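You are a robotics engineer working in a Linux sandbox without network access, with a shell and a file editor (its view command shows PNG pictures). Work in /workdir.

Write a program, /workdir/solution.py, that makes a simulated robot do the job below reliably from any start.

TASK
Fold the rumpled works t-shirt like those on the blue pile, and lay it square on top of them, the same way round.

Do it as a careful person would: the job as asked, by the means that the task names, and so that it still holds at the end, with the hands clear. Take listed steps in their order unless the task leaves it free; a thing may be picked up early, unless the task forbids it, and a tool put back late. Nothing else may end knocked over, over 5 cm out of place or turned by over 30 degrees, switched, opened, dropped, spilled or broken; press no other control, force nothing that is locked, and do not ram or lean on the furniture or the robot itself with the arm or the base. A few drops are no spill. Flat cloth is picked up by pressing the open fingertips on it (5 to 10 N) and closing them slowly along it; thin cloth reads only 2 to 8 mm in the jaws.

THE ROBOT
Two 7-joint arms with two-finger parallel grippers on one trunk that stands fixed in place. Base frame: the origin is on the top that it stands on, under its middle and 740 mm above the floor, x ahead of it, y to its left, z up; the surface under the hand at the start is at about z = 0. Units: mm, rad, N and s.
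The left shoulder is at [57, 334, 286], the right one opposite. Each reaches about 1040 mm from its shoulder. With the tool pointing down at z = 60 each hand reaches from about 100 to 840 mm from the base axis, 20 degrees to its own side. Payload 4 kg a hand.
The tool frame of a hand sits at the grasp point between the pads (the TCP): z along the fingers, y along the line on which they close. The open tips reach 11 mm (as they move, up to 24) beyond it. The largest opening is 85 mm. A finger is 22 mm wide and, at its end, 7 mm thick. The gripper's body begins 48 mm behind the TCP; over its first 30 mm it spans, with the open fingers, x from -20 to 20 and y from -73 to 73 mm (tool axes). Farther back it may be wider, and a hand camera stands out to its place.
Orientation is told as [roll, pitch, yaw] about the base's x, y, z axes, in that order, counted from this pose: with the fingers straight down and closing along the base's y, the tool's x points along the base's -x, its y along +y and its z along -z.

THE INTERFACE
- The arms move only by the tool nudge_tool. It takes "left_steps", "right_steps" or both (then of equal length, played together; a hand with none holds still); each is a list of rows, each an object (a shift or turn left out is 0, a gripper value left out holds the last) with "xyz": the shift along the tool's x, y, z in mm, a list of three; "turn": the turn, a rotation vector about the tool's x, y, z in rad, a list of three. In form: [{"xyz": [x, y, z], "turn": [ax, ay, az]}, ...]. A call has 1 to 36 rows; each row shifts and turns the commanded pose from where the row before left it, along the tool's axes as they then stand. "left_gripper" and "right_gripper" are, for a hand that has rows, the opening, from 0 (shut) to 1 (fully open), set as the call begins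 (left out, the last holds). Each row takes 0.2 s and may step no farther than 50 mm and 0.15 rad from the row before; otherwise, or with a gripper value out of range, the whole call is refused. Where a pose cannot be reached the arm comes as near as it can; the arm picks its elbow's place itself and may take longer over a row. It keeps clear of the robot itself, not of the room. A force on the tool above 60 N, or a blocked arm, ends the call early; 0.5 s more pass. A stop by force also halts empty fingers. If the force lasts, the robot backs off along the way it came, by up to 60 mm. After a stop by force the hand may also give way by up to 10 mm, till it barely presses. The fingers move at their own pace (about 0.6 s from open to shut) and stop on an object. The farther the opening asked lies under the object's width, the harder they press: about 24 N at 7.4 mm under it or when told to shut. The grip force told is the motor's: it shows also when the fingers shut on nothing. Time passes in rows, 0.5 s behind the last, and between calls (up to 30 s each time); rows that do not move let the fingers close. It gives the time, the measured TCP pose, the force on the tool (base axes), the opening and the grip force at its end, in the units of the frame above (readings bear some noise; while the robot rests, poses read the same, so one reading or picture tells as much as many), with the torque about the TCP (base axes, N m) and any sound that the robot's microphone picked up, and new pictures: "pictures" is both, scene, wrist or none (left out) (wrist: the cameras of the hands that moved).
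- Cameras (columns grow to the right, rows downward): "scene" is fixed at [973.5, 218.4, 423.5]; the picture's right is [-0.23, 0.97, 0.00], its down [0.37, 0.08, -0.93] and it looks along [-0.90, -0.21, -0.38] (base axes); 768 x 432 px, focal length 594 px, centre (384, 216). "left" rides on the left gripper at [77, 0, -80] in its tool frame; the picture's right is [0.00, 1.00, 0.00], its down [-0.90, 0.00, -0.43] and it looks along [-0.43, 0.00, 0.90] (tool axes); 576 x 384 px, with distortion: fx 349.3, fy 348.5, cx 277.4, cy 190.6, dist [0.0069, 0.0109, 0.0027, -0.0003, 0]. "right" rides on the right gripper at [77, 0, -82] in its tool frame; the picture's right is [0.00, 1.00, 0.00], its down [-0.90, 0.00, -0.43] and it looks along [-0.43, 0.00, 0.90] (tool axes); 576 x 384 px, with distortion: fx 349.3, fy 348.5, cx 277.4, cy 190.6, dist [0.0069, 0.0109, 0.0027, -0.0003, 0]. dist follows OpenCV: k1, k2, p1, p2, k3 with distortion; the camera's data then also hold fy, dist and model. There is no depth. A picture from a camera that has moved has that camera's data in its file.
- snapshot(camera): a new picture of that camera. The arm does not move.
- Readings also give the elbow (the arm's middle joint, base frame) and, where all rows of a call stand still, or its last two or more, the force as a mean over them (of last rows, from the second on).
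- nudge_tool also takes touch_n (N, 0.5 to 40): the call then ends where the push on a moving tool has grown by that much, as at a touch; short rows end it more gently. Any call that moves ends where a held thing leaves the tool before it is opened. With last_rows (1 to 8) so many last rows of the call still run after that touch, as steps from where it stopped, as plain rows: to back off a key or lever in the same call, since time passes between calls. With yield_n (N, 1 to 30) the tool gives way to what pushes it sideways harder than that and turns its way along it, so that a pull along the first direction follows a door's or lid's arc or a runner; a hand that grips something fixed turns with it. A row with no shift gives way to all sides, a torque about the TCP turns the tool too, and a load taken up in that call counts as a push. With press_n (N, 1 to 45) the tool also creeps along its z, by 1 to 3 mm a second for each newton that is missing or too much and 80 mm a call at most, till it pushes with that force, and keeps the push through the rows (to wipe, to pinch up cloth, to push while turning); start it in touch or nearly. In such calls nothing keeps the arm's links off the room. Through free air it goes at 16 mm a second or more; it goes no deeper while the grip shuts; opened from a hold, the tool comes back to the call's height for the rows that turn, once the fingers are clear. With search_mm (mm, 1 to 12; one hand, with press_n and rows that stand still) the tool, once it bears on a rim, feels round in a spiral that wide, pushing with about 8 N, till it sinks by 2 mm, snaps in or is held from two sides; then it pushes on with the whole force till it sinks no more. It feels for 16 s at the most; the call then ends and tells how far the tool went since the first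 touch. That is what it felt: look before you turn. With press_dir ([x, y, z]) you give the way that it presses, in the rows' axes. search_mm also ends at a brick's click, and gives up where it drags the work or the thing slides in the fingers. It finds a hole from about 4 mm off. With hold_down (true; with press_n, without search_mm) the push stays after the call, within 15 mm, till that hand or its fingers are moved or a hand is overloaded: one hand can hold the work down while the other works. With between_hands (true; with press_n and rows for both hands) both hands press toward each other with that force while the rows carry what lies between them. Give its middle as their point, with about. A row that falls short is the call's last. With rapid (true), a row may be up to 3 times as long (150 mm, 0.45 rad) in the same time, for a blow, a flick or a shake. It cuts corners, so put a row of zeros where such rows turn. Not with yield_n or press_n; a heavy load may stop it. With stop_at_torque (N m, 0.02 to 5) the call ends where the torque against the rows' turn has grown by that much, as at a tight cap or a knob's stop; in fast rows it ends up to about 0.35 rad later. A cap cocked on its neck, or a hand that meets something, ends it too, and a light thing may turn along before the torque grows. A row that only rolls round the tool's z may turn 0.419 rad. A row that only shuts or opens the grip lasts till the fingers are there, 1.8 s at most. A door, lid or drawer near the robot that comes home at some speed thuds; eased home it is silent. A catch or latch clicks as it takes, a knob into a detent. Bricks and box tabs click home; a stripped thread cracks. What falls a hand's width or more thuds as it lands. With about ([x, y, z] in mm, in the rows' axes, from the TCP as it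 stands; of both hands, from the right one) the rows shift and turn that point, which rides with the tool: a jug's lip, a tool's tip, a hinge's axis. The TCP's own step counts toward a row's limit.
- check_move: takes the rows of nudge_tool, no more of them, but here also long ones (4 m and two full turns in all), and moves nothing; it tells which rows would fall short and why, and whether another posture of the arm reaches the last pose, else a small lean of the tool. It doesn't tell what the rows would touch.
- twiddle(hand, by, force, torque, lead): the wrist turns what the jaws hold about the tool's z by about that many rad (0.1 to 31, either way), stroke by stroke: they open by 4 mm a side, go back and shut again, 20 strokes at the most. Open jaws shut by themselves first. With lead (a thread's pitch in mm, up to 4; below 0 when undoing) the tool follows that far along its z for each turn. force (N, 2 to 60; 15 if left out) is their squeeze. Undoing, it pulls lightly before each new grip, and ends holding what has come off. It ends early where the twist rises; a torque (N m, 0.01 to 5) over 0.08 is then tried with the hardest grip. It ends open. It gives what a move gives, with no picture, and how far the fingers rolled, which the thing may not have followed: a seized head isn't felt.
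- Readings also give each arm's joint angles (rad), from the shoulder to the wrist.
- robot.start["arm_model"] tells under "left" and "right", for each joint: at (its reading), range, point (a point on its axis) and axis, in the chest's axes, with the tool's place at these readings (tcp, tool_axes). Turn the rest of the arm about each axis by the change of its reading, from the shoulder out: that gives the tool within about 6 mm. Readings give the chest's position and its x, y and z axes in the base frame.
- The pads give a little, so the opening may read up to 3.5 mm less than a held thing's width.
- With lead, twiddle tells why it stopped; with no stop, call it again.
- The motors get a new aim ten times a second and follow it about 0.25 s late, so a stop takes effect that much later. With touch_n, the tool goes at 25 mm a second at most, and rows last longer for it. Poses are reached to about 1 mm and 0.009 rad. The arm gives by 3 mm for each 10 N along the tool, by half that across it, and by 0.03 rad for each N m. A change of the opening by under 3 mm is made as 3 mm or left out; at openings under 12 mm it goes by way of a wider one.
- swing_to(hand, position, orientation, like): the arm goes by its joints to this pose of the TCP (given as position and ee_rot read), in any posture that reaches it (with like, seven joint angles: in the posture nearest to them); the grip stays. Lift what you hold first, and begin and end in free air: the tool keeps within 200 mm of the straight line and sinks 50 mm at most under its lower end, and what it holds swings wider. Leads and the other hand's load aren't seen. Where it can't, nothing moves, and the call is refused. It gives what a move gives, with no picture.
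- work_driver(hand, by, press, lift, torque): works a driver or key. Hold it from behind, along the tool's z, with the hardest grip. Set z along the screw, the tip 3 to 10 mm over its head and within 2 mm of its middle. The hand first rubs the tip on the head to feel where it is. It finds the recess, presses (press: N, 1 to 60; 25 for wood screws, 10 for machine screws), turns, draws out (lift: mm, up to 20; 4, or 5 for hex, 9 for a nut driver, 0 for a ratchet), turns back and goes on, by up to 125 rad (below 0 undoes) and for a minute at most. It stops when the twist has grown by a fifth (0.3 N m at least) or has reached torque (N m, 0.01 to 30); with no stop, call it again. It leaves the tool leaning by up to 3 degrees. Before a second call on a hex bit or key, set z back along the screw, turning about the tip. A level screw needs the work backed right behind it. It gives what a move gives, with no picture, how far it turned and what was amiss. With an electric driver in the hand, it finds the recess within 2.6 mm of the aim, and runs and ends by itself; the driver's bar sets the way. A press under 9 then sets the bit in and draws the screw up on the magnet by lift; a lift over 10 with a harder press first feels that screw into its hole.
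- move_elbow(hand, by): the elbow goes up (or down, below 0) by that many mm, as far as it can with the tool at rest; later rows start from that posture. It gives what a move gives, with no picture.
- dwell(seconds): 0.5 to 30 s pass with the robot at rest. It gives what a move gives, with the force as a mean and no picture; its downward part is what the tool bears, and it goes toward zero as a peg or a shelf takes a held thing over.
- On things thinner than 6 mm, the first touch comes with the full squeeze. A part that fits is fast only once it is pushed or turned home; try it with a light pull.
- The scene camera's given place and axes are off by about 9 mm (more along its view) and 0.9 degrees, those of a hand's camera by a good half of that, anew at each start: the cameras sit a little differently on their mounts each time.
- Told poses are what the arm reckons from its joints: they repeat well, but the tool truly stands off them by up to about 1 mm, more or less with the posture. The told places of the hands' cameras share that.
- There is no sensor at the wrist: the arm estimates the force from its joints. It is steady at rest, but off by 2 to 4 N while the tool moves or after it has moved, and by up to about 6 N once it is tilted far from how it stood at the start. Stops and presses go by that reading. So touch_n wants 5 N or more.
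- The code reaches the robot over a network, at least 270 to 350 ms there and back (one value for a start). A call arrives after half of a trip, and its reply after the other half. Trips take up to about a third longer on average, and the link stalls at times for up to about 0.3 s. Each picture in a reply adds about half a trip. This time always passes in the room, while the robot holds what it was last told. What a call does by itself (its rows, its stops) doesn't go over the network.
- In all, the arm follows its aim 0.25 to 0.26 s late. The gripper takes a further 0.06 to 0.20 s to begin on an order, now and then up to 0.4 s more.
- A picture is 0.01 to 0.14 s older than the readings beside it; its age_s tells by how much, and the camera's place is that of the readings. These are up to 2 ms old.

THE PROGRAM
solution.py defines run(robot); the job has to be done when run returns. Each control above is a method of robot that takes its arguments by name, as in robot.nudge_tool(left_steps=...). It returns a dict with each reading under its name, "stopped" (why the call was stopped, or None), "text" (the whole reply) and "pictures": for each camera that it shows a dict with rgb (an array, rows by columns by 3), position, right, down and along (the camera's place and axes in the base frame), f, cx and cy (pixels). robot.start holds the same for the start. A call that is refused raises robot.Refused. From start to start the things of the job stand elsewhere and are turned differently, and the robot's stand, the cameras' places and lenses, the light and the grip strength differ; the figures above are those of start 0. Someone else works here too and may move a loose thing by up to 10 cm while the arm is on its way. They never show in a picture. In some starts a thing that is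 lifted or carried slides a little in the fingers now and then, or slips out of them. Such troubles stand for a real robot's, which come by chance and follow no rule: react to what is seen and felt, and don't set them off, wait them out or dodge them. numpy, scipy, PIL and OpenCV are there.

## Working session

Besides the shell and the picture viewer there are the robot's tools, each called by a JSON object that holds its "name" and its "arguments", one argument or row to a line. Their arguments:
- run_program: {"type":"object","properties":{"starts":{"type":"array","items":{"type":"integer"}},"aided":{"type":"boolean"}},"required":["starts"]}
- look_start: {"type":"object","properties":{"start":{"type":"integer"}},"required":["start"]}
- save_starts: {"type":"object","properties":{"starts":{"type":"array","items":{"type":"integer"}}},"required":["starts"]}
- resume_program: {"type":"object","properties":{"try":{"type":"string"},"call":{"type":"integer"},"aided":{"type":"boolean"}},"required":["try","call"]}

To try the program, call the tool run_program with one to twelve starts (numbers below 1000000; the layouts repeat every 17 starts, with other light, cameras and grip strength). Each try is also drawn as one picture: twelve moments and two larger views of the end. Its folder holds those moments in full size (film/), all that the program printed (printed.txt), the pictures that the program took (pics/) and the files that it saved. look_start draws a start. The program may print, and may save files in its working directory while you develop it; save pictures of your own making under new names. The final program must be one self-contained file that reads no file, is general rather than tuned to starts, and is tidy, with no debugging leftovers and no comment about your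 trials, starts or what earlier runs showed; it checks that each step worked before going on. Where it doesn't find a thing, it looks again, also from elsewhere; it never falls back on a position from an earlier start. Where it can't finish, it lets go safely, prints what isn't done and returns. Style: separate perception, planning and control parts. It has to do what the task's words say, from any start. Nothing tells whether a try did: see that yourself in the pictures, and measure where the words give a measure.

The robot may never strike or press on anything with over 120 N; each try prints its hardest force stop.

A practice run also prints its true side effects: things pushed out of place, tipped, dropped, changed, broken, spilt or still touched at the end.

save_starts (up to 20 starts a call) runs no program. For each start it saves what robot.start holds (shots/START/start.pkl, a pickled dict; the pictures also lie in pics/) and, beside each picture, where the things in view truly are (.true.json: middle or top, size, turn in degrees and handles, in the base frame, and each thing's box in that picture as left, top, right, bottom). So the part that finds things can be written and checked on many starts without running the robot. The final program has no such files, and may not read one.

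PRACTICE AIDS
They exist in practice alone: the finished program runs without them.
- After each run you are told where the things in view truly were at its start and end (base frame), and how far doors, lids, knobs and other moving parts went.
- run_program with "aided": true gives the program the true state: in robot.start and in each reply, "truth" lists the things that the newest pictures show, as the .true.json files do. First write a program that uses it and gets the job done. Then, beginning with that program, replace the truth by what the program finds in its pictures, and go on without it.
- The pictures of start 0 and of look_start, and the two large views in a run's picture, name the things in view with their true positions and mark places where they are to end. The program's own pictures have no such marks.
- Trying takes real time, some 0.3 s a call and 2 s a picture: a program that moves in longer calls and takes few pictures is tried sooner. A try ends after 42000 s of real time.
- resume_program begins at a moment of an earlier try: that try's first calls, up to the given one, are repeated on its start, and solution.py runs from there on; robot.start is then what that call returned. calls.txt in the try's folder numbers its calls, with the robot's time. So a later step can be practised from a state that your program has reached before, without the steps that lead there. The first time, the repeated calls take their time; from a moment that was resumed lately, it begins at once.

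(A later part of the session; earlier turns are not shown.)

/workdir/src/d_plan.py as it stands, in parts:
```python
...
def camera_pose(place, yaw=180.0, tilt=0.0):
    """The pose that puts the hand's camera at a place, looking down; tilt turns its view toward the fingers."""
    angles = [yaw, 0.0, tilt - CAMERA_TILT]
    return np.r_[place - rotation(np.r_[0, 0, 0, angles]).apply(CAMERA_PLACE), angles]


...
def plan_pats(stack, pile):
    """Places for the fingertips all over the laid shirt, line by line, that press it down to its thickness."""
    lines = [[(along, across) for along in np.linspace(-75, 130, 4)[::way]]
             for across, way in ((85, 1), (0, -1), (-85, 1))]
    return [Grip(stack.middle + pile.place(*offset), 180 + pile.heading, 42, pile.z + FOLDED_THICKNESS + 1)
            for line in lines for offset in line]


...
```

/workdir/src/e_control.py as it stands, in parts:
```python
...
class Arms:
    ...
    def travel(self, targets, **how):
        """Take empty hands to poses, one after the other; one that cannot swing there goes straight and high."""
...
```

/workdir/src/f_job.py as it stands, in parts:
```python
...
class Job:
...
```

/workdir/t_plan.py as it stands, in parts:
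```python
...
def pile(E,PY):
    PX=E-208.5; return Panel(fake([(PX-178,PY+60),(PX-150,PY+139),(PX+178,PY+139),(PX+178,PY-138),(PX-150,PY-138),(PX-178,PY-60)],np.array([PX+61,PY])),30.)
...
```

View /workdir/tmp/m.png

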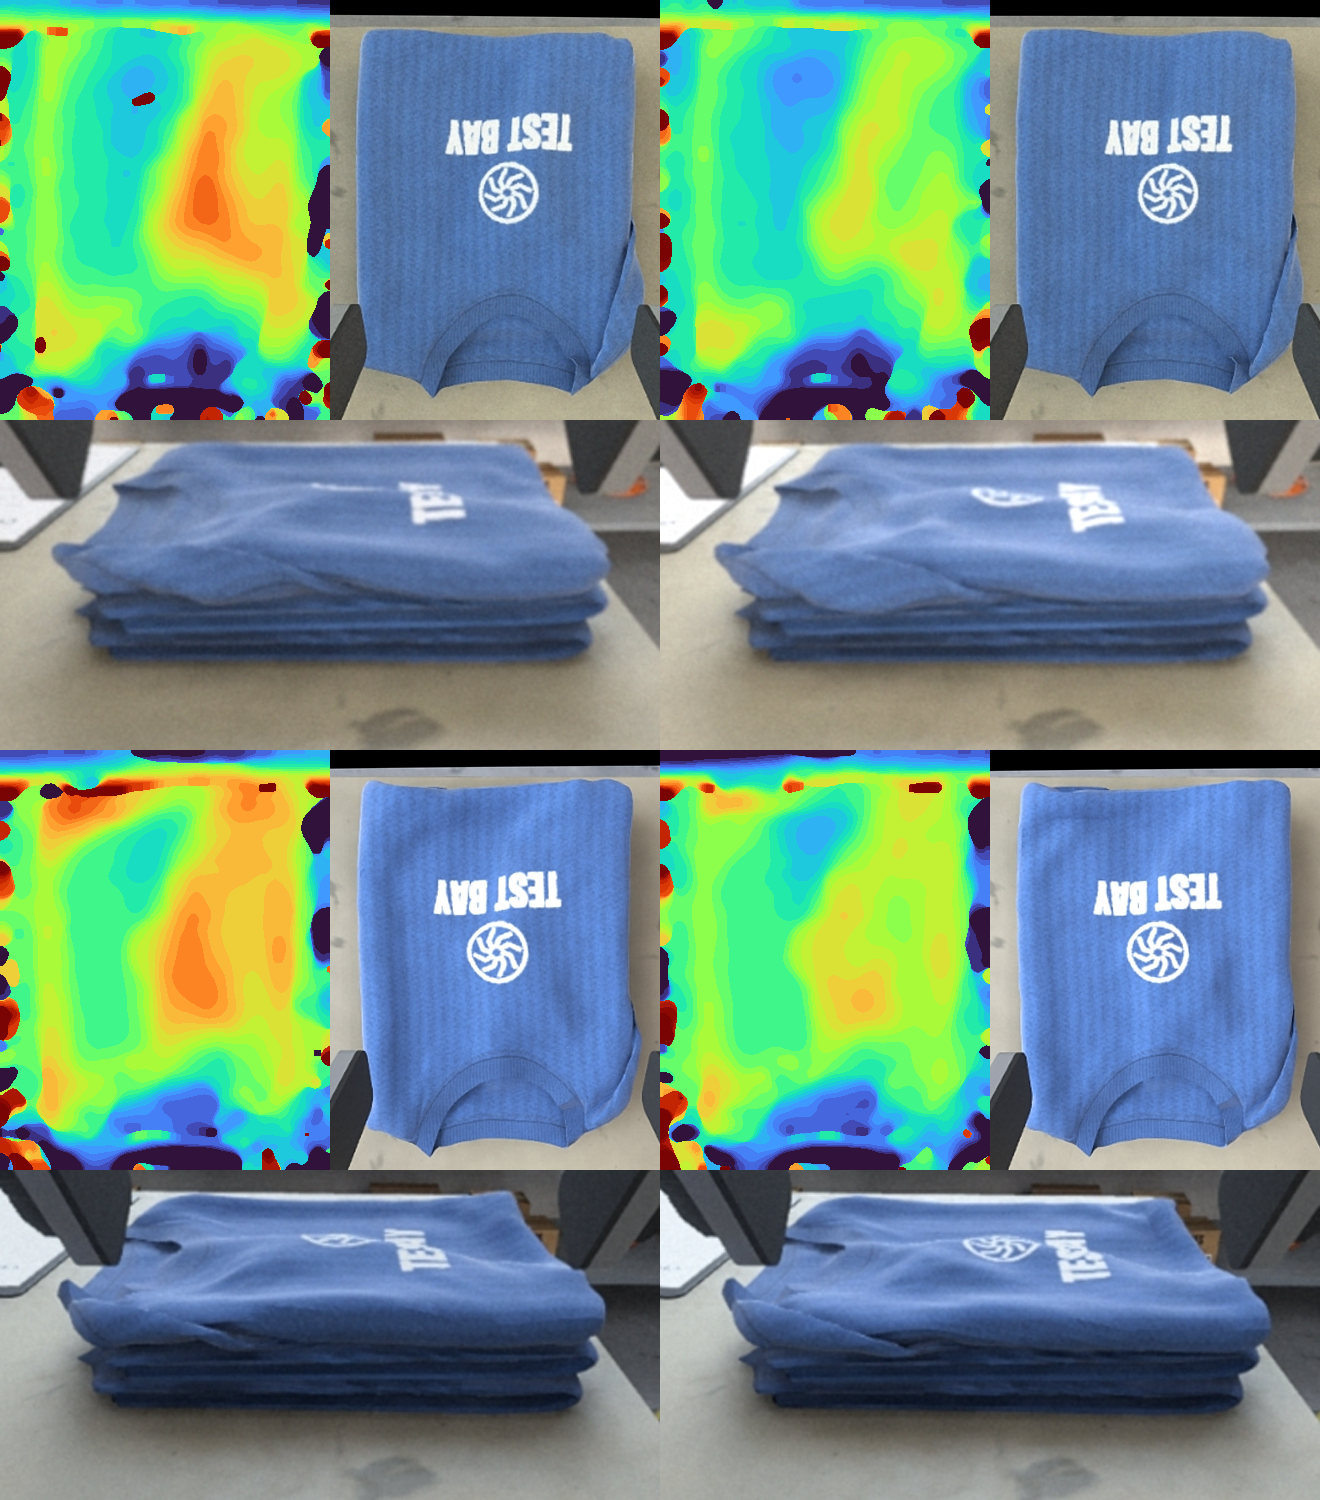

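```bash
cd /workdir && sed -i 's/((85, 1), (0, -1), (-85, 1))/((85, 1), (-10, -1), (-85, 1))/' src/d_plan.py && cat > var.py <<'E'

VARIANTS={}
_insp0=Job.inspect
def _insp(s):
    try: _insp0(s)
    finally:
        m=s.pile.outline.middle
        s.arms.travel({'right':camera_pose(np.array([m[0],m[1]-480,230.]),90,60)},opening={'right':85},pictures=True)
Job.inspect=_insp
E
./build.sh; python3 replay.py 2>&1 | head -3;  ./build.sh dev.py var.py
```

```text
59 lay_on_pile.lay.carry.move.play 9 ([612, 481, 311], 7) ([367, 459, 302], 7)
60 lay_on_pile.lay.carry.move.play 10 ([618, 250, 72], 7) ([369, 244, 71], 7)
61 lay_on_pile.lay.release.play 7 ([618, 220, 179], 30) ([368, 213, 177], 30)
```

{"name": "run_program", "arguments": {
  "starts": [115,205,208,210,213,214,215,218],
  "aided": true
}}

```text
start 115: the program ran to its end; ended at 242 s after 81 calls; force stops 0; side effects: none; picture: runs/046_start115/film.png
truly, at the start (base frame, mm): works t-shirt middle [370.0, 29.0, 12.0], its own corners (two of the hem, then the upper outer ends) [[242.0, 209.0, 2.0], [405.0, -261.0, 2.0], [421.0, 32.0, 34.0], [510.0, 79.0, 28.0]], the middle of its top edge [160.0, 49.0, 2.0], 37% lying open; folded works t-shirt middle [426.0, 474.0, 29.0], turned 91.0 degrees; folded works t-shirt middle [409.0, 469.0, 9.0], turned 89.0 degrees
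truly, at the end (base frame, mm): works t-shirt middle [447.0, 467.0, 50.0], its own corners (two of the hem, then the upper outer ends) [[305.0, 473.0, 41.0], [299.0, 532.0, 41.0], [420.0, 439.0, 40.0], [453.0, 484.0, 44.0]], the middle of its top edge [262.0, 478.0, 41.0], 28% lying open; folded works t-shirt middle [426.0, 474.0, 29.0], turned 91.0 degrees; folded works t-shirt middle [409.0, 469.0, 9.0], turned 89.0 degrees
Done: the shirt lies folded on the pile.

start 205: the program ran to its end; ended at 251 s after 84 calls; force stops 0; side effects: none; picture: runs/046_start205/film.png
truly, at the start (base frame, mm): works t-shirt middle [313.0, 13.0, 12.0], its own corners (two of the hem, then the upper outer ends) [[217.0, 211.0, 2.0], [298.0, -279.0, 2.0], [364.0, 7.0, 34.0], [459.0, 39.0, 28.0]], the middle of its top edge [109.0, 68.0, 2.0], 37% lying open; folded works t-shirt middle [377.0, 474.0, 29.0], turned 91.0 degrees; folded works t-shirt middle [359.0, 469.0, 9.0], turned 89.0 degrees
truly, at the end (base frame, mm): works t-shirt middle [393.0, 473.0, 50.0], its own corners (two of the hem, then the upper outer ends) [[262.0, 474.0, 41.0], [247.0, 527.0, 41.0], [356.0, 438.0, 40.0], [329.0, 501.0, 50.0]], the middle of its top edge [205.0, 473.0, 41.0], 28% lying open; folded works t-shirt middle [377.0, 474.0, 29.0], turned 91.0 degrees; folded works t-shirt middle [359.0, 469.0, 9.0], turned 89.0 degrees
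Done: the shirt lies folded on the pile.

start 208: the program ran to its end; ended at 262 s after 87 calls; force stops 0; side effects: none; picture: runs/046_start208/film.png
truly, at the start (base frame, mm): works t-shirt middle [325.0, -102.0, 12.0], its own corners (two of the hem, then the upper outer ends) [[245.0, 103.0, 2.0], [288.0, -393.0, 2.0], [376.0, -112.0, 34.0], [473.0, -88.0, 28.0]], the middle of its top edge [126.0, -32.0, 2.0], 37% lying open; folded works t-shirt middle [377.0, 374.0, 29.0], turned 91.0 degrees; folded works t-shirt middle [359.0, 369.0, 9.0], turned 89.0 degrees
truly, at the end (base frame, mm): works t-shirt middle [393.0, 372.0, 50.0], its own corners (two of the hem, then the upper outer ends) [[247.0, 361.0, 41.0], [249.0, 431.0, 41.0], [360.0, 327.0, 40.0], [346.0, 411.0, 45.0]], the middle of its top edge [212.0, 368.0, 41.0], 28% lying open; folded works t-shirt middle [376.0, 374.0, 29.0], turned 91.0 degrees; folded works t-shirt middle [359.0, 369.0, 9.0], turned 89.0 degrees
Done: the shirt lies folded on the pile.

start 210: the program ran to its end; ended at 239 s after 81 calls; force stops 0; side effects: none; picture: runs/046_start210/film.png
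truly, at the start (base frame, mm): works t-shirt middle [427.0, -88.0, 12.0], its own corners (two of the hem, then the upper outer ends) [[368.0, 124.0, 2.0], [360.0, -373.0, 2.0], [477.0, -103.0, 34.0], [576.0, -89.0, 28.0]], the middle of its top edge [237.0, 3.0, 2.0], 37% lying open; folded works t-shirt middle [477.0, 374.0, 29.0], turned 91.0 degrees; folded works t-shirt middle [459.0, 369.0, 9.0], turned 89.0 degrees
truly, at the end (base frame, mm): works t-shirt middle [497.0, 366.0, 50.0], its own corners (two of the hem, then the upper outer ends) [[372.0, 365.0, 41.0], [369.0, 399.0, 50.0], [442.0, 332.0, 40.0], [490.0, 358.0, 46.0]], the middle of its top edge [298.0, 370.0, 41.0], 29% lying open; folded works t-shirt middle [476.0, 374.0, 29.0], turned 91.0 degrees; folded works t-shirt middle [459.0, 369.0, 9.0], turned 89.0 degrees
Done: the shirt lies folded on the pile.

start 213: the program ran to its end; ended at 253 s after 82 calls; force stops 0; side effects: none; picture: runs/046_start213/film.png
truly, at the start (base frame, mm): works t-shirt middle [366.0, 43.0, 12.0], its own corners (two of the hem, then the upper outer ends) [[263.0, 238.0, 2.0], [362.0, -250.0, 2.0], [418.0, 39.0, 34.0], [512.0, 74.0, 28.0]], the middle of its top edge [161.0, 91.0, 2.0], 37% lying open; folded works t-shirt middle [376.0, 524.0, 29.0], turned 91.0 degrees; folded works t-shirt middle [359.0, 519.0, 9.0], turned 89.0 degrees
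truly, at the end (base frame, mm): works t-shirt middle [391.0, 519.0, 50.0], its own corners (two of the hem, then the upper outer ends) [[257.0, 505.0, 41.0], [237.0, 575.0, 41.0], [336.0, 481.0, 40.0], [373.0, 525.0, 44.0]], the middle of its top edge [203.0, 512.0, 41.0], 28% lying open; folded works t-shirt middle [376.0, 524.0, 29.0], turned 91.0 degrees; folded works t-shirt middle [359.0, 519.0, 9.0], turned 89.0 degrees
Not done: the shirt is not neatly folded on the pile; the shirt lies on the pile, but cloth sticks out of its right edge.
82 move.play[1] t=253.1 01:56:07  | l [279, 524, 566] F-2 w84.8 | r [383, 154, 232] F-2 w84.8

start 214: the program ran to its end; ended at 239 s after 81 calls; force stops 0; side effects: none; picture: runs/046_start214/film.png
truly, at the start (base frame, mm): works t-shirt middle [426.0, 56.0, 12.0], its own corners (two of the hem, then the upper outer ends) [[377.0, 271.0, 2.0], [346.0, -225.0, 2.0], [475.0, 39.0, 34.0], [574.0, 49.0, 28.0]], the middle of its top edge [240.0, 155.0, 2.0], 36% lying open; folded works t-shirt middle [476.0, 524.0, 29.0], turned 91.0 degrees; folded works t-shirt middle [459.0, 519.0, 9.0], turned 89.0 degrees
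truly, at the end (base frame, mm): works t-shirt middle [499.0, 519.0, 50.0], its own corners (two of the hem, then the upper outer ends) [[364.0, 527.0, 41.0], [372.0, 561.0, 46.0], [464.0, 487.0, 40.0], [485.0, 542.0, 44.0]], the middle of its top edge [304.0, 527.0, 41.0], 28% lying open; folded works t-shirt middle [476.0, 522.0, 29.0], turned 92.0 degrees; folded works t-shirt middle [459.0, 517.0, 9.0], turned 89.0 degrees
Done: the shirt lies folded on the pile.

start 215: the program ran to its end; ended at 248 s after 84 calls; force stops 0; side effects: none; picture: runs/046_start215/film.png
truly, at the start (base frame, mm): works t-shirt middle [353.0, -70.0, 12.0], its own corners (two of the hem, then the upper outer ends) [[312.0, 146.0, 2.0], [261.0, -349.0, 2.0], [400.0, -89.0, 34.0], [500.0, -84.0, 28.0]], the middle of its top edge [170.0, 36.0, 2.0], 37% lying open; folded works t-shirt middle [377.0, 374.0, 29.0], turned 91.0 degrees; folded works t-shirt middle [359.0, 369.0, 9.0], turned 89.0 degrees
truly, at the end (base frame, mm): works t-shirt middle [400.0, 371.0, 51.0], its own corners (two of the hem, then the upper outer ends) [[284.0, 388.0, 41.0], [264.0, 417.0, 41.0], [382.0, 308.0, 40.0], [338.0, 404.0, 46.0]], the middle of its top edge [211.0, 371.0, 41.0], 27% lying open; folded works t-shirt middle [376.0, 373.0, 29.0], turned 91.0 degrees; folded works t-shirt middle [359.0, 368.0, 9.0], turned 89.0 degrees
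Done: the shirt lies folded on the pile.

start 218: the program ran to its end; ended at 252 s after 84 calls; force stops 0; side effects: none; picture: runs/046_start218/film.png
truly, at the start (base frame, mm): works t-shirt middle [399.0, -7.0, 12.0], its own corners (two of the hem, then the upper outer ends) [[361.0, 210.0, 2.0], [304.0, -284.0, 2.0], [446.0, -27.0, 34.0], [547.0, -23.0, 28.0]], the middle of its top edge [218.0, 102.0, 2.0], 37% lying open; folded works t-shirt middle [427.0, 474.0, 29.0], turned 91.0 degrees; folded works t-shirt middle [409.0, 469.0, 9.0], turned 89.0 degrees
truly, at the end (base frame, mm): works t-shirt middle [439.0, 472.0, 50.0], its own corners (two of the hem, then the upper outer ends) [[301.0, 471.0, 41.0], [291.0, 531.0, 42.0], [396.0, 417.0, 40.0], [383.0, 518.0, 44.0]], the middle of its top edge [253.0, 465.0, 41.0], 27% lying open; folded works t-shirt middle [426.0, 474.0, 29.0], turned 91.0 degrees; folded works t-shirt middle [409.0, 469.0, 9.0], turned 89.0 degrees
Done: the shirt lies folded on the pile.
```

```bash
cd /workdir && ls && timeout 560 python3 ev.py 046 2>&1 | tail -40
```

```text
__pycache__
air.py
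build.sh
close.py
dev.py
dry.py
dry2.py
ev.py
exp8.py
exp9.py
fin.py
flips.sh
hmap.py
kin.py
lib.py
mont.py
nth.sh
pics
replay.py
res.py
runs
shots
show.py
show.sh
sim2d.py
solution.py
solution_040.py
src
src_037
src_040
start0
sum.sh
t2.py
t3.py
t4.py
t5.py
t6.py
t7.py
t_arm.py
t_cal.py
t_col.py
t_col2.py
t_find.py
t_hem.py
t_inner.py
t_neck.py
t_pinch.py
t_plan.py
t_tips.py
tmp
var.py
view.py
x1.py
x2.py
x3.py
x4.py
x5.py
x6.py
046_start115 z33 | open L364 219..238 | turned L365 103..123 || L+1(+8) R+0(+5) far-5(+4) collar+3 logo[-3 -3] []
046_start205 z30 | open L367 231..245 | turned L370 105..120 || L+0(+2) R-5(-2) far-3(+4) collar+9 logo[-5 -7] []
046_start208 z30 | open L360 242..276 | turned L365 112..125 || L+0(+1) R-1(+4) far-5(+6) collar+2 logo[-3 -6] []
046_start210 z27 | open L374 221..238 | turned L379 109..126 || L-2(+0) R-1(+7) far+1(+7) collar+11 logo[-14   0] []
046_start213 z30 | open L364 236..247 | turned L366 112..121 || L+1(+2) R-5(+14) far-5(+0) collar+7 logo[-9 -5] ['cloth sticks out of its right edge']
046_start214 z27 | open L366 232..246 | turned L369 110..124 || L+2(+4) R-2(+2) far+3(+13) collar+5 logo[-5  0] []
046_start215 z30 | open L369 255..265 | turned L370 106..112 || L-5(-3) R-7(-3) far+2(+11) collar+3 logo[-2 -9] []
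046_start218 z30 | open L363 238..244 | turned L367 111..122 || L-1(+0) R-4(+0) far-5(-1) collar+10 logo[-8 -5] []
```

View /workdir/tmp/m.png

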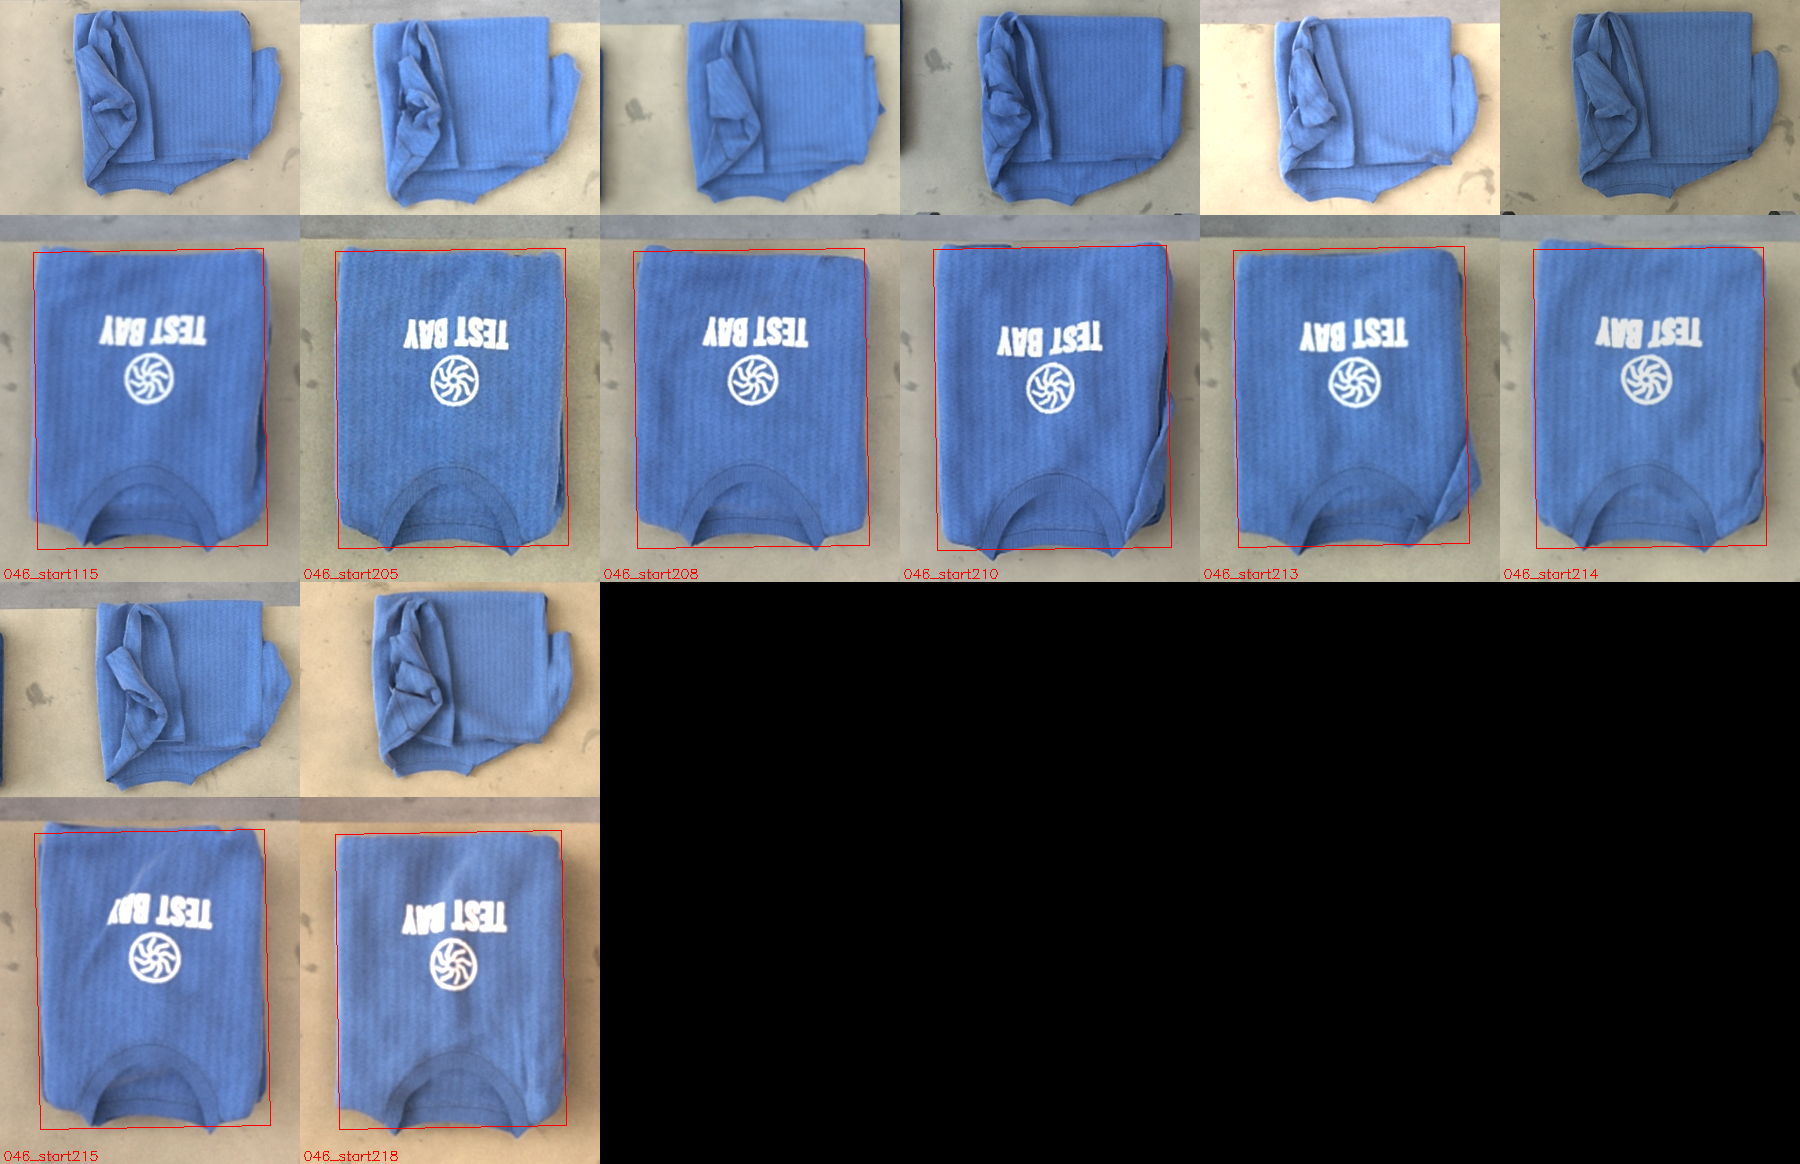

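```bash
cd /workdir && cat ev.py && cat fin.py && cat close.py && cat build.sh && wc -l src/*
```

```text
# ev.py RUNPREFIX... : measure finished tries from their own pictures; draws tmp/m.png
import sys,glob,os,pickle,cv2,numpy as np,view,lib
from scipy.spatial.transform import Rotation
from concurrent.futures import ProcessPoolExecutor
src=open('/workdir/solution.py').read().split('# ---------------- development only')[0]
import types; S=types.ModuleType('S'); sys.modules['S']=S; exec(src,S.__dict__)
def fix(p,m):
    told=np.array([p['right'],p['down'],p['along']]).T; A=told@Rotation.from_rotvec(m[:3]).as_matrix()
    return dict(p,right=A[:,0],down=A[:,1],along=A[:,2],position=p['position']+told@m[3:])
def one(d):
    k=int(d.split('start')[1]); lay=k%17
    P={h:[view.load(f) for f in sorted(glob.glob(d+'/pics/*_%s.png'%h))] for h in S.HANDS}
    f='tmp/cal_%s.pkl'%d[5:]
    if not os.path.exists(f): pickle.dump({h:S.calibrate(P[h][:5]) for h in S.HANDS},open(f,'wb'))
    M=pickle.load(open(f,'rb')); L=[p for p in P['left'] if p['position'][2]>600]; R=[p for p in P['right'] if p['position'][2]>600]
    V=S.View(L[1],M['left']); z=S.surface_height(V,[S.View(p,M['left']) for p in P['left'][1:5]],S.find_pile(V,30.))
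    pile=S.Panel(S.find_pile(S.View(L[2],M['left']),z),z); out='%s z%d'%(d[5:],z); sheets=[]
    for p in R[1:]:
        o=S.find_outlines(S.View(p,M['right']),10.,without=pile.footprint(12))
        try: sh=S.find_sheet(o[0],pile)
        except (S.Unfinished,IndexError): continue
        r=sh.reach(1); sheets.append(p); out+=' | %s L%d %d..%d'%('open' if S.side_is_open(sh) else 'turned' if S.side_is_turned(sh,pile) else '???',sh.length,r.min(),r.max())
    V=S.View(L[-1],M['left']); o=S.find_outlines(V,z+20)[0]; o.whole=True; a,c=pile.local(o.points).T; b=a>pile.collar+50
    def mm(v): return '%+d(%+d)'%(np.median(v[v>-20]),v.max())
    out+=' || L%s R%s far%s collar%+d logo%s %s'%(mm((c-pile.left)[b]),mm((pile.right-c)[b]),mm(a-pile.fold),pile.collar-a.min(),None if o.logo is None else np.round(pile.local(o.logo)-pile.local(pile.outline.logo)).astype(int),S.find_flaws(o,pile))
    E,PY=lib.EDGE[lay],lib.PILEY[lay]; box=(E-430,E+10,PY-180,PY+180); res=1.2
    im=view.ortho(fix(L[-1],M['left']),box,res,52); g=min(1.5,190/np.median(im[100:250,80:220,2])); im=np.clip(im*g,0,255).astype(np.uint8)
    c=np.array([pile.place(x,y) for x,y in ((pile.collar,pile.left),(pile.fold,pile.left),(pile.fold,pile.right),(pile.collar,pile.right))])
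    cv2.polylines(im,[np.c_[(box[3]-c[:,1])/res,(box[1]-c[:,0])/res].round().astype(np.int32)],True,(255,0,0),1); cv2.putText(im,d[5:],(3,im.shape[0]-4),0,0.45,(255,0,0),1)
    fl=view.ortho(fix((sheets or R)[-1],M['right']),(200,630,-370,230),2.,12)
    return out,np.vstack([np.clip(fl*g,0,255).astype(np.uint8),im])
if __name__=='__main__':
    ds=sum([sorted(glob.glob('runs/%s*'%a)) for a in sys.argv[1:]],[])
    with ProcessPoolExecutor(6) as ex: res=list(ex.map(one,ds))
    for o,_ in res: print(o)
    ims=[i for _,i in res]
    while len(ims)>6 and len(ims)%6: ims.append(ims[0]*0)
    cv2.imwrite('tmp/m.png',np.vstack([np.hstack(ims[i:i+6]) for i in range(0,len(ims),6)])[:,:,::-1])
# fin.py DIR...  : final overhead + side views
import sys,glob,cv2,numpy as np,view,lib,pickle,os
from scipy.spatial.transform import Rotation
def fix(p,m):
    told=np.array([p['right'],p['down'],p['along']]).T; A=told@Rotation.from_rotvec(m[:3]).as_matrix()
    return dict(p,right=A[:,0],down=A[:,1],along=A[:,2],position=p['position']+told@m[3:])
cols=[]
ds=sum([sorted(glob.glob('runs/%s*'%a)) for a in sys.argv[1:]],[])
for d in ds:
    k=int(d.split('start')[1]); lay=k%17
    M=pickle.load(open(d+'/state.pkl','rb'))[0] if os.path.exists(d+'/state.pkl') else dict(left=np.zeros(6),right=np.zeros(6))
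    Ra=sorted(glob.glob(d+'/pics/*_right.png'))
    Lf=[f for f in sorted(glob.glob(d+'/pics/*_left.png')) if view.load(f)['position'][2]>600]
    E,PY=lib.EDGE[lay],lib.PILEY[lay]; box=(E-430,E+20,PY-185,PY+185); res=1.0
    im=view.ortho(fix(view.load(Lf[-1]),M['left']),box,res,52)
    im=np.clip(im.astype(float)*1.25,0,255).astype(np.uint8)
    c=np.array([[E-208.5+a*179,PY+b*138] for a,b in ((1,1),(1,-1),(-1,-1),(-1,1))]); cv2.polylines(im,[np.c_[(box[3]-c[:,1])/res,(box[1]-c[:,0])/res].round().astype(np.int32)],True,(255,0,0),1)
    cv2.putText(im,d[5:],(3,im.shape[0]-6),0,0.5,(255,0,0),1)
    p=view.load(Ra[-1]); s=cv2.resize(p['rgb'][::-1,::-1][90:270,110:470],(370,185),interpolation=cv2.INTER_AREA)
    cols.append(cv2.resize(np.vstack([im,np.clip(s*1.25,0,255).astype(np.uint8)]),None,fx=.85,fy=.85,interpolation=cv2.INTER_AREA))
cv2.imwrite('tmp/m.png',np.hstack(cols)[:,:,::-1])
# close.py DIR... : large overhead of the end state + the film's two end views
import sys,glob,pickle,cv2,numpy as np,view,lib
from ev import S,fix
cols=[]
for d in sum([sorted(glob.glob('runs/%s*'%a)) for a in sys.argv[1:]],[]):
    lay=int(d.split('start')[1])%17; M=pickle.load(open('tmp/cal_%s.pkl'%d[5:],'rb'))['left']
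    L=[p for p in map(view.load,sorted(glob.glob(d+'/pics/*_left.png'))) if p['position'][2]>600]
    E,PY=lib.EDGE[lay],lib.PILEY[lay]; box=(E-420,E+0,PY-168,PY+168)
    im=view.ortho(fix(L[-1],M),box,0.75,52)[:560,:448].astype(float); im=np.clip(im*200/np.median(im[150:400,100:350,2]),0,255).astype(np.uint8)
    cv2.putText(im,d[5:],(3,im.shape[0]-6),0,0.6,(255,0,0),1)
    f=cv2.imread(sorted(glob.glob(d+'/film/*.png'))[-1])[:,:,::-1]
    cols.append(np.vstack([im,cv2.resize(f[200:,320:],(448,280),interpolation=cv2.INTER_CUBIC)]))
cv2.imwrite('tmp/m.png',np.hstack(cols)[:,:,::-1])
#!/bin/bash
# build.sh [extra files...]
cd /workdir; for f in src/?_*.py; do python3 -c "import sys; print(open('$f').read().strip()+'\n\n')"; done | python3 -c "import sys; print(sys.stdin.read().strip())" > solution.py
for f in "$@"; do cat $f >> solution.py; done
python3 -c "import ast; ast.parse(open('solution.py').read())"
   54 src/a_head.py
  104 src/b_camera.py
  223 src/c_find.py
  348 src/d_plan.py
  168 src/e_control.py
  184 src/f_job.py
 1081 total
```

```bash
cd /workdir && cat src/a_head.py src/b_camera.py src/c_find.py
```

```text
"""Fold the rumpled t-shirt like those on the blue pile and lay it square on top of them.

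1. The bunched neck is lifted off the hem.
2. The shirt is hung up by the corners of its hem and draped into a half fold, face down.
3. Its left side is turned over onto its back.
4. Hung up by that crease, it is draped on the pile, which brings the face up and turns
   the other side under.
5. It is patted smooth.

The hand cameras check each step before the next. Base frame throughout; mm, degrees, N and s.
"""
from dataclasses import dataclass
from itertools import combinations

import cv2
import numpy as np
from scipy.optimize import least_squares
from scipy.spatial.transform import Rotation

HANDS = ("left", "right")
SIDE = {"left": 1, "right": -1}
UP = np.array([0.0, 0.0, 1.0])

SHIRT_WIDTH = 492.0     # a works t-shirt spread flat, without its sleeves
SHIRT_LENGTH = 667.0
COLLAR_WIDTH = 134.0
FOLDED_THICKNESS = 20.0
EDGE_TOLERANCE = 25.0
STICKS_OUT = 15.0


class Unfinished(Exception):
    """The job cannot be carried on; the text says why."""


def unit(vector):
    return np.asarray(vector, float) / np.linalg.norm(vector)


def bearing(vector):
    return float(np.degrees(np.arctan2(vector[1], vector[0])))


def direction(angle):
    return np.array([np.cos(np.radians(angle)), np.sin(np.radians(angle))])


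def leftward(vector):
    return np.array([-vector[1], vector[0]])


def at_height(point, z):
    return np.array([point[0], point[1], z], float)


# ======================================================================================
# Perception
# ======================================================================================

CELL = 2.0
MAP_X = np.arange(50.0, 800.0, CELL)
MAP_Y = np.arange(-640.0, 800.0, CELL)
MAP = np.stack(np.meshgrid(MAP_X, MAP_Y, indexing="ij"), -1)
BLUE = 0.14
HEM_HEIGHT, SHEET_HEIGHT, BUNCH_HEIGHT, PILE_HEIGHT = 3.0, 10.0, 25.0, 30.0     # of their outlines, roughly


def map_points(cells):
    """Base x, y of map cells given as (column, row)."""
    cells = np.reshape(cells, (-1, 2))
    return np.c_[MAP_X[0] + CELL * cells[:, 1], MAP_Y[0] + CELL * cells[:, 0]]


def blueness(rgb):
    rgb = rgb.astype(np.float32)
    return (rgb[..., 2] - rgb[..., 0]) / (rgb[..., 2] + rgb[..., 0] + 20)


class View:
    """A picture of a hand camera, with the error of the camera's mount taken out."""

    def __init__(self, picture, mount=np.zeros(6)):
        told = np.array([picture["right"], picture["down"], picture["along"]], float).T
        self.picture = picture
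        self.axes = told @ Rotation.from_rotvec(mount[:3]).as_matrix()
        self.origin = np.asarray(picture["position"], float) + told @ mount[3:]

    def overhead(self, z):
        """The picture thrown onto the map at height z, and the cells that it truly shows."""
        picture = self.picture
        local = (np.dstack([MAP, np.full(MAP.shape[:2], z)]) - self.origin) @ self.axes
        depth = np.maximum(local[..., 2], 1.0)
        x, y = np.clip(local[..., 0] / depth, -2, 2), np.clip(local[..., 1] / depth, -2, 2)
        k1, k2, p1, p2, k3 = picture.get("dist", np.zeros(5))
        r = x * x + y * y
        gain = 1 + r * (k1 + r * (k2 + r * k3))
        column = picture["cx"] + picture["f"] * (x * gain + 2 * p1 * x * y + p2 * (r + 2 * x * x))
        row = picture["cy"] + picture.get("fy", picture["f"]) * (y * gain + p1 * (r + 2 * y * y) + 2 * p2 * x * y)
        rows, columns = picture["rgb"].shape[:2]
        fingers = (y > 0.13) & (np.abs(x) > 0.27)
        seen = (column > 1) & (column < columns - 2) & (row > 1) & (row < rows - 2) & (r < 1.2) & ~fingers
        rgb = cv2.remap(picture["rgb"], column.astype(np.float32), row.astype(np.float32), cv2.INTER_LINEAR)
        return rgb, seen


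def detail(rgb):
    """Fine structure of a picture, freed of grain and of the light's slow changes."""
    grey = np.log(rgb.astype(np.float32).mean(2) + 10)
    return cv2.GaussianBlur(grey, (0, 0), 1.2) - cv2.GaussianBlur(grey, (0, 0), 6)


def shared_marks(first, second):
    """Marks found in both of two overhead pictures: their places in each, and if they are on cloth."""
    grey = [np.clip(128 + 500 * detail(rgb), 0, 255).astype(np.uint8) for rgb, _ in (first, second)]
    common = cv2.erode((first[1] & second[1]).astype(np.uint8), np.ones((25, 25), np.uint8))
    marks = cv2.goodFeaturesToTrack(grey[0], 150, 0.01, 8, mask=common, blockSize=7)
    if marks is None:
        return np.zeros((0, 2)), np.zeros((0, 2)), np.zeros(0, bool)
    flow = dict(winSize=(21, 21), maxLevel=2)
    there, found, _ = cv2.calcOpticalFlowPyrLK(grey[0], grey[1], marks, None, **flow)
    back, returned, _ = cv2.calcOpticalFlowPyrLK(grey[1], grey[0], there, None, **flow)
    good = (found & returned).ravel().astype(bool) & (np.linalg.norm(back - marks, axis=2).ravel() < 0.5)
    cloth = cv2.dilate((blueness(first[0]) > BLUE).astype(np.uint8), np.ones((31, 31), np.uint8))
    cells = marks[good, 0].astype(int)
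    return map_points(marks[good]), map_points(there[good]), cloth[cells[:, 1], cells[:, 0]] > 0


def calibrate(pictures):
    """The turn and shift of a camera on its mount that make its pictures agree with each other."""
    mount = np.zeros(6)
    spread = np.array([0.008] * 3 + [5.0] * 3)
    for softness in (3.0, 1.0, 1.0):
        views = [View(picture, mount) for picture in pictures]
        maps = [view.overhead(10.0) for view in views]
        pairs = []
        for i, j in combinations(range(len(views)), 2):
            here, there, on_cloth = shared_marks(maps[i], maps[j])
            rays = [(np.c_[points, np.full(len(points), 10.0)] - views[k].origin) @ views[k].axes
                    for k, points in ((i, here), (j, there))]
            pairs.append((i, j, rays, np.where(on_cloth, 20.0, 0.0), np.where(on_cloth, 20.0, 0.5)))

        def misfit(scaled):
            tried = [View(picture, scaled * spread) for picture in pictures]
            errors = [scaled]
            for i, j, rays, height, leeway in pairs:
                slopes, hits = [], []
                for view, local in zip((tried[i], tried[j]), rays):
                    ray = local @ view.axes.T
                    slopes.append(ray[:, :2] / ray[:, 2:])
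                    hits.append(view.origin[:2] + slopes[-1] * (height - view.origin[2])[:, None])
                gap, parallax = hits[0] - hits[1], (slopes[0] - slopes[1]) * leeway[:, None]
                lift = (gap * parallax).sum(1) / (1 + (parallax ** 2).sum(1))
                errors += [(gap - parallax * lift[:, None]).ravel(), lift]
            return np.concatenate(errors)

        mount = least_squares(misfit, mount / spread, loss="cauchy", f_scale=softness).x * spread
    return mount


class Outline:
    """The border of a patch of blue cloth on the map."""

    def __init__(self, mask, seen, rgb):
        border = max(cv2.findContours(mask, cv2.RETR_EXTERNAL, cv2.CHAIN_APPROX_NONE)[0], key=len)
        self.rgb = rgb
        self.points = map_points(border)
        self.mask = cv2.fillPoly(np.zeros_like(mask), [border], 1) > 0
        self.area = self.mask.sum() * CELL ** 2
        self.middle = MAP[self.mask].mean(0)
        self.fullness = self.area / np.prod(cv2.minAreaRect(self.points.astype(np.float32))[1])
        self.whole = bool(seen[cv2.dilate(mask, np.ones((5, 5), np.uint8)) > 0].all())
        inner = cv2.erode(self.mask.astype(np.uint8), np.ones((9, 9), np.uint8)) > 0
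        red = rgb[..., 0].astype(float)
        white = MAP[inner & (blueness(rgb) < 1.5 * BLUE) & (red > 1.7 * np.median(red[self.mask]))]
        self.logo = white.mean(0) if len(white) > 200 else None


def find_outlines(view, z, without=None):
    """All patches of blue cloth large enough for a shirt, the largest first."""
    rgb, seen = view.overhead(z)
    blue = (blueness(cv2.GaussianBlur(rgb, (0, 0), 0.6)) > BLUE) & seen
    if without is not None:
        blue &= ~without
    count, labels, stats, _ = cv2.connectedComponentsWithStats(cv2.medianBlur(blue.astype(np.uint8), 3))
    large = [i for i in range(1, count) if stats[i, cv2.CC_STAT_AREA] * CELL ** 2 > 30000]
    return sorted((Outline((labels == i).astype(np.uint8), seen, rgb) for i in large), key=lambda o: -o.area)


def fit_line(points):
    """A point on the line through the points, its direction, and their scatter about it."""
    middle = points.mean(0)
    _, spread, axes = np.linalg.svd(points - middle, full_matrices=False)
    return middle, axes[0], spread[1] / np.sqrt(len(points))


class Panel:
    """A folded shirt with its collar toward the robot, in its own axes: along it and across, to the left."""

    def __init__(self, outline, z):
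        self.outline, self.z = outline, z
        self.axes = np.eye(2)
        for _ in range(3):
            along, across = self.local(outline.points).T
            far = across[along > along.max() - 50]
            rim = (along > along.max() - 50) & (np.abs(across - (far.min() + far.max()) / 2) < 0.38 * np.ptp(far))
            if rim.sum() < 10:
                raise Unfinished("the shirt shows no straight fold")
            line = fit_line(outline.points[rim])[1]
            self.axes = np.array([-leftward(line), line]) * np.sign(line[1])
        self.points = self.local(outline.points)
        self.heading = bearing(self.axes[0])
        self.fold = float(np.median(self.points[rim, 0]))
        self.collar = float(self.points[:, 0].min())
        self.length = self.fold - self.collar
        self.left, self.right = (self.edge(side, self.fold - 40, 15) for side in (1, -1))
        self.width = self.left - self.right
        slant = self.points @ (1, 0.25)     # least at the collar's right tip; the left one may lie rolled under
        self.neck = float(self.points[slant < slant.min() + 3, 1].mean()) + COLLAR_WIDTH / 2

    def local(self, points):
        return np.asarray(points) @ self.axes.T

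    def place(self, along, across):
        return np.array([along, across]) @ self.axes

    def edge(self, side, along, band=8.0):
        """How far the cloth reaches to the left (side 1) or right (-1), as a mean over a band."""
        reach = [np.max(side * self.points[np.abs(self.points[:, 0] - at) <= CELL, 1], initial=-np.inf)
                 for at in np.arange(along - band, along + band + 1, CELL)]
        if not np.isfinite(np.median(reach)):
            raise Unfinished("the shirt does not lie as a fold should")
        return side * float(np.median(reach))

    def reach(self, side):
        """How far the cloth reaches to one side of the neck, at places from the shoulder to the fold."""
        return np.array([side * (self.edge(side, along) - self.neck)
                         for along in np.arange(self.collar + 90, self.fold - 25, 20)])

    def footprint(self, margin):
        return cv2.distanceTransform((~self.outline.mask).astype(np.uint8), cv2.DIST_L2, 3) * CELL <= margin


def surface_height(main, others, outline):
    """The height at which the pictures agree best on what lies within an outline."""
    region = cv2.erode(outline.mask.astype(np.uint8), np.ones((31, 31), np.uint8)) > 0
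    heights = np.arange(9.0, 100.0, 3.0)
    agreement = []
    for z in heights:
        first = detail(main.overhead(z)[0])
        maps = [view.overhead(z) for view in others]
        agreement.append(sum(np.sum((first * detail(rgb))[region & seen]) for rgb, seen in maps))
    return float(heights[np.argmax(agreement)])


def find_pile(view, z):
    """The outline that is a square stack of folded shirts with the print up, or None."""
    stacks = [o for o in find_outlines(view, z) if o.fullness > 0.85 and o.logo is not None]
    return max(stacks, key=lambda o: o.fullness, default=None)


def find_sheet(outline, pile):
    """The shirt folded in half, as long as those on the pile and with its right side lying flat."""
    sheet = Panel(outline, SHEET_HEIGHT)
    if abs(sheet.length - pile.length - 5) > EDGE_TOLERANCE + 2 or abs(sheet.heading) > 12:
        raise Unfinished("the half fold is not square or not as long as the pile")
    if abs(sheet.neck - sheet.right - SHIRT_WIDTH / 2) > 45:
        raise Unfinished("the right side of the half fold does not lie flat")
    return sheet


def side_is_open(sheet):
    return sheet.reach(1)[1:].min() > SHIRT_WIDTH / 2 - 45


def side_is_turned(sheet, pile):
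    return np.abs(sheet.reach(1) - (pile.width / 2 - 20)).max() < 40


def find_stack(view, pile):
    """The outline of the pile with the shirt on top of it, or None if that isn't seen whole."""
    outlines = find_outlines(view, pile.z + FOLDED_THICKNESS)
    return next((o for o in outlines if o.whole and (o.mask & pile.outline.mask).any()), None)


def collar_is_tucked(stack, pile):
    """Whether the right half of the neck shows a ridge with a dark hollow before it."""
    shade = cv2.GaussianBlur(stack.rgb[..., 2].astype(np.float32), (0, 0), 1)
    along, across = np.moveaxis(pile.local(MAP) - (pile.collar, pile.local(stack.logo)[1]), -1, 0)
    neck = (along > 12) & (along < 50) & (across > -55) & (across < 0) & (blueness(stack.rgb) > BLUE)
    return np.max((np.roll(shade, -6, 0) - shade)[neck], initial=0) > 0.31 * np.median(shade[stack.mask])


def find_flaws(stack, pile):
    """What is amiss with the shirt on top of the stack, told from the pile as it was before."""
    along, across = pile.local(stack.points).T
    middle = (pile.left + pile.right) / 2
    flaws = []
    if stack.logo is None or abs(pile.local(stack.logo)[1] - middle) > EDGE_TOLERANCE:
        flaws.append("its front does not show in the middle on top")
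    elif collar_is_tucked(stack, pile):
        flaws.append("its collar is turned under")
    if pile.collar - along.min() > EDGE_TOLERANCE:
        flaws.append("its collar hangs over the pile")
    body = along > pile.collar + 50
    rims = {"left": (across - pile.left)[body], "right": (pile.right - across)[body], "far": along - pile.fold}
    for name, beyond in rims.items():
        if beyond.max() > EDGE_TOLERANCE:
            flaws.append(f"its {name} edge hangs over the pile by {beyond.max():.0f} mm")
        elif beyond.max() > -20 and beyond.max() - np.median(beyond[beyond > -20]) > STICKS_OUT:
            flaws.append(f"cloth sticks out of its {name} edge")
    return flaws


@dataclass
class Hem:
    corners: dict           # hand -> the corner on its side
    across: np.ndarray      # from the right corner to the left one


def square_corners(outline):
    """Corners of an outline where two straight edges meet about squarely: (place, its two edges, fault)."""
    points, reach = outline.points, 22
    found = []
    for i in range(len(points)):
        ends = points[i - reach] - points[i], points[(i + reach) % len(points)] - points[i]
        if abs(ends[0] @ ends[1]) >= 0.5 * np.linalg.norm(ends[0]) * np.linalg.norm(ends[1]):
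            continue
        lines = [fit_line(points[(i + sign * np.arange(4, reach + 1)) % len(points)]) for sign in (-1, 1)]
        edges = [line if line @ end > 0 else -line for (_, line, _), end in zip(lines, ends)]
        if abs(edges[0] @ edges[1]) > 0.55:
            continue
        place = lines[0][0] + edges[0] * np.linalg.solve(np.array(edges).T, lines[1][0] - lines[0][0])[0]
        inside = np.round((place + 12 * (edges[0] + edges[1]) - MAP[0, 0]) / CELL).astype(int)
        inside = np.clip(inside, 0, np.array(MAP.shape[:2]) - 1)
        if np.linalg.norm(place - points[i]) < 8 and outline.mask[tuple(inside)]:
            found.append((place, edges, lines[0][2] + lines[1][2] + 4 * abs(edges[0] @ edges[1])))
    corners = []
    for corner in sorted(found, key=lambda c: c[2]):
        if all(np.linalg.norm(corner[0] - other[0]) > 25 for other in corners):
            corners.append(corner)
    return corners


def find_hem(outline):
    """The hem: two square corners a shirt's width apart whose edges point at each other."""
    best, least = None, 12.0
    for pair in combinations(square_corners(outline), 2):
        left, right = sorted(pair, key=lambda corner: -corner[0][1])
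        width = np.linalg.norm(left[0] - right[0])
        across = (left[0] - right[0]) / width
        away = -leftward(across)
        fault = abs(width - SHIRT_WIDTH) / 10 + left[2] + right[2]
        for hand, (_, edges, _) in (("left", left), ("right", right)):
            rim, seam = sorted(edges, key=lambda edge: SIDE[hand] * edge @ across)
            fault += 6 * np.linalg.norm(SIDE[hand] * rim + across) + 3 * np.linalg.norm(seam - away)
        if fault < least:
            best, least = Hem({"left": left[0], "right": right[0]}, across), fault
    if best is None:
        raise Unfinished("the corners of the hem do not show")
    return best


def find_neck(outline, hem):
    """The left rim of the bunch that lies out over the hem, a little in from its tip; None if the hem is free."""
    beyond = (outline.points - hem.corners["left"]) @ leftward(hem.across)
    if beyond.max() < 35:
        return None
    rim = outline.points[np.abs(beyond - max(beyond.max() - 50, 20)) < 6]
    return rim[np.argmax(rim @ hem.across)]


def still_there(view, outline, point, z):
    """Whether a close picture shows the cloth round a point where the outline has it."""
    rgb, seen = view.overhead(z)
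    blue = blueness(rgb) > BLUE
    lit = rgb.mean(2) > 0.6 * np.median(rgb.mean(2)[seen])
    depth = [cv2.distanceTransform(m.astype(np.uint8), cv2.DIST_L2, 3) * CELL for m in (outline.mask, ~outline.mask)]
    close = seen & (np.linalg.norm(MAP - point, axis=2) < 70)
    wrong = (blue & (depth[1] > 14)) | (~blue & lit & (depth[0] > 14))
    return np.sum(wrong & close) < 0.06 * max(close.sum(), 1)
```

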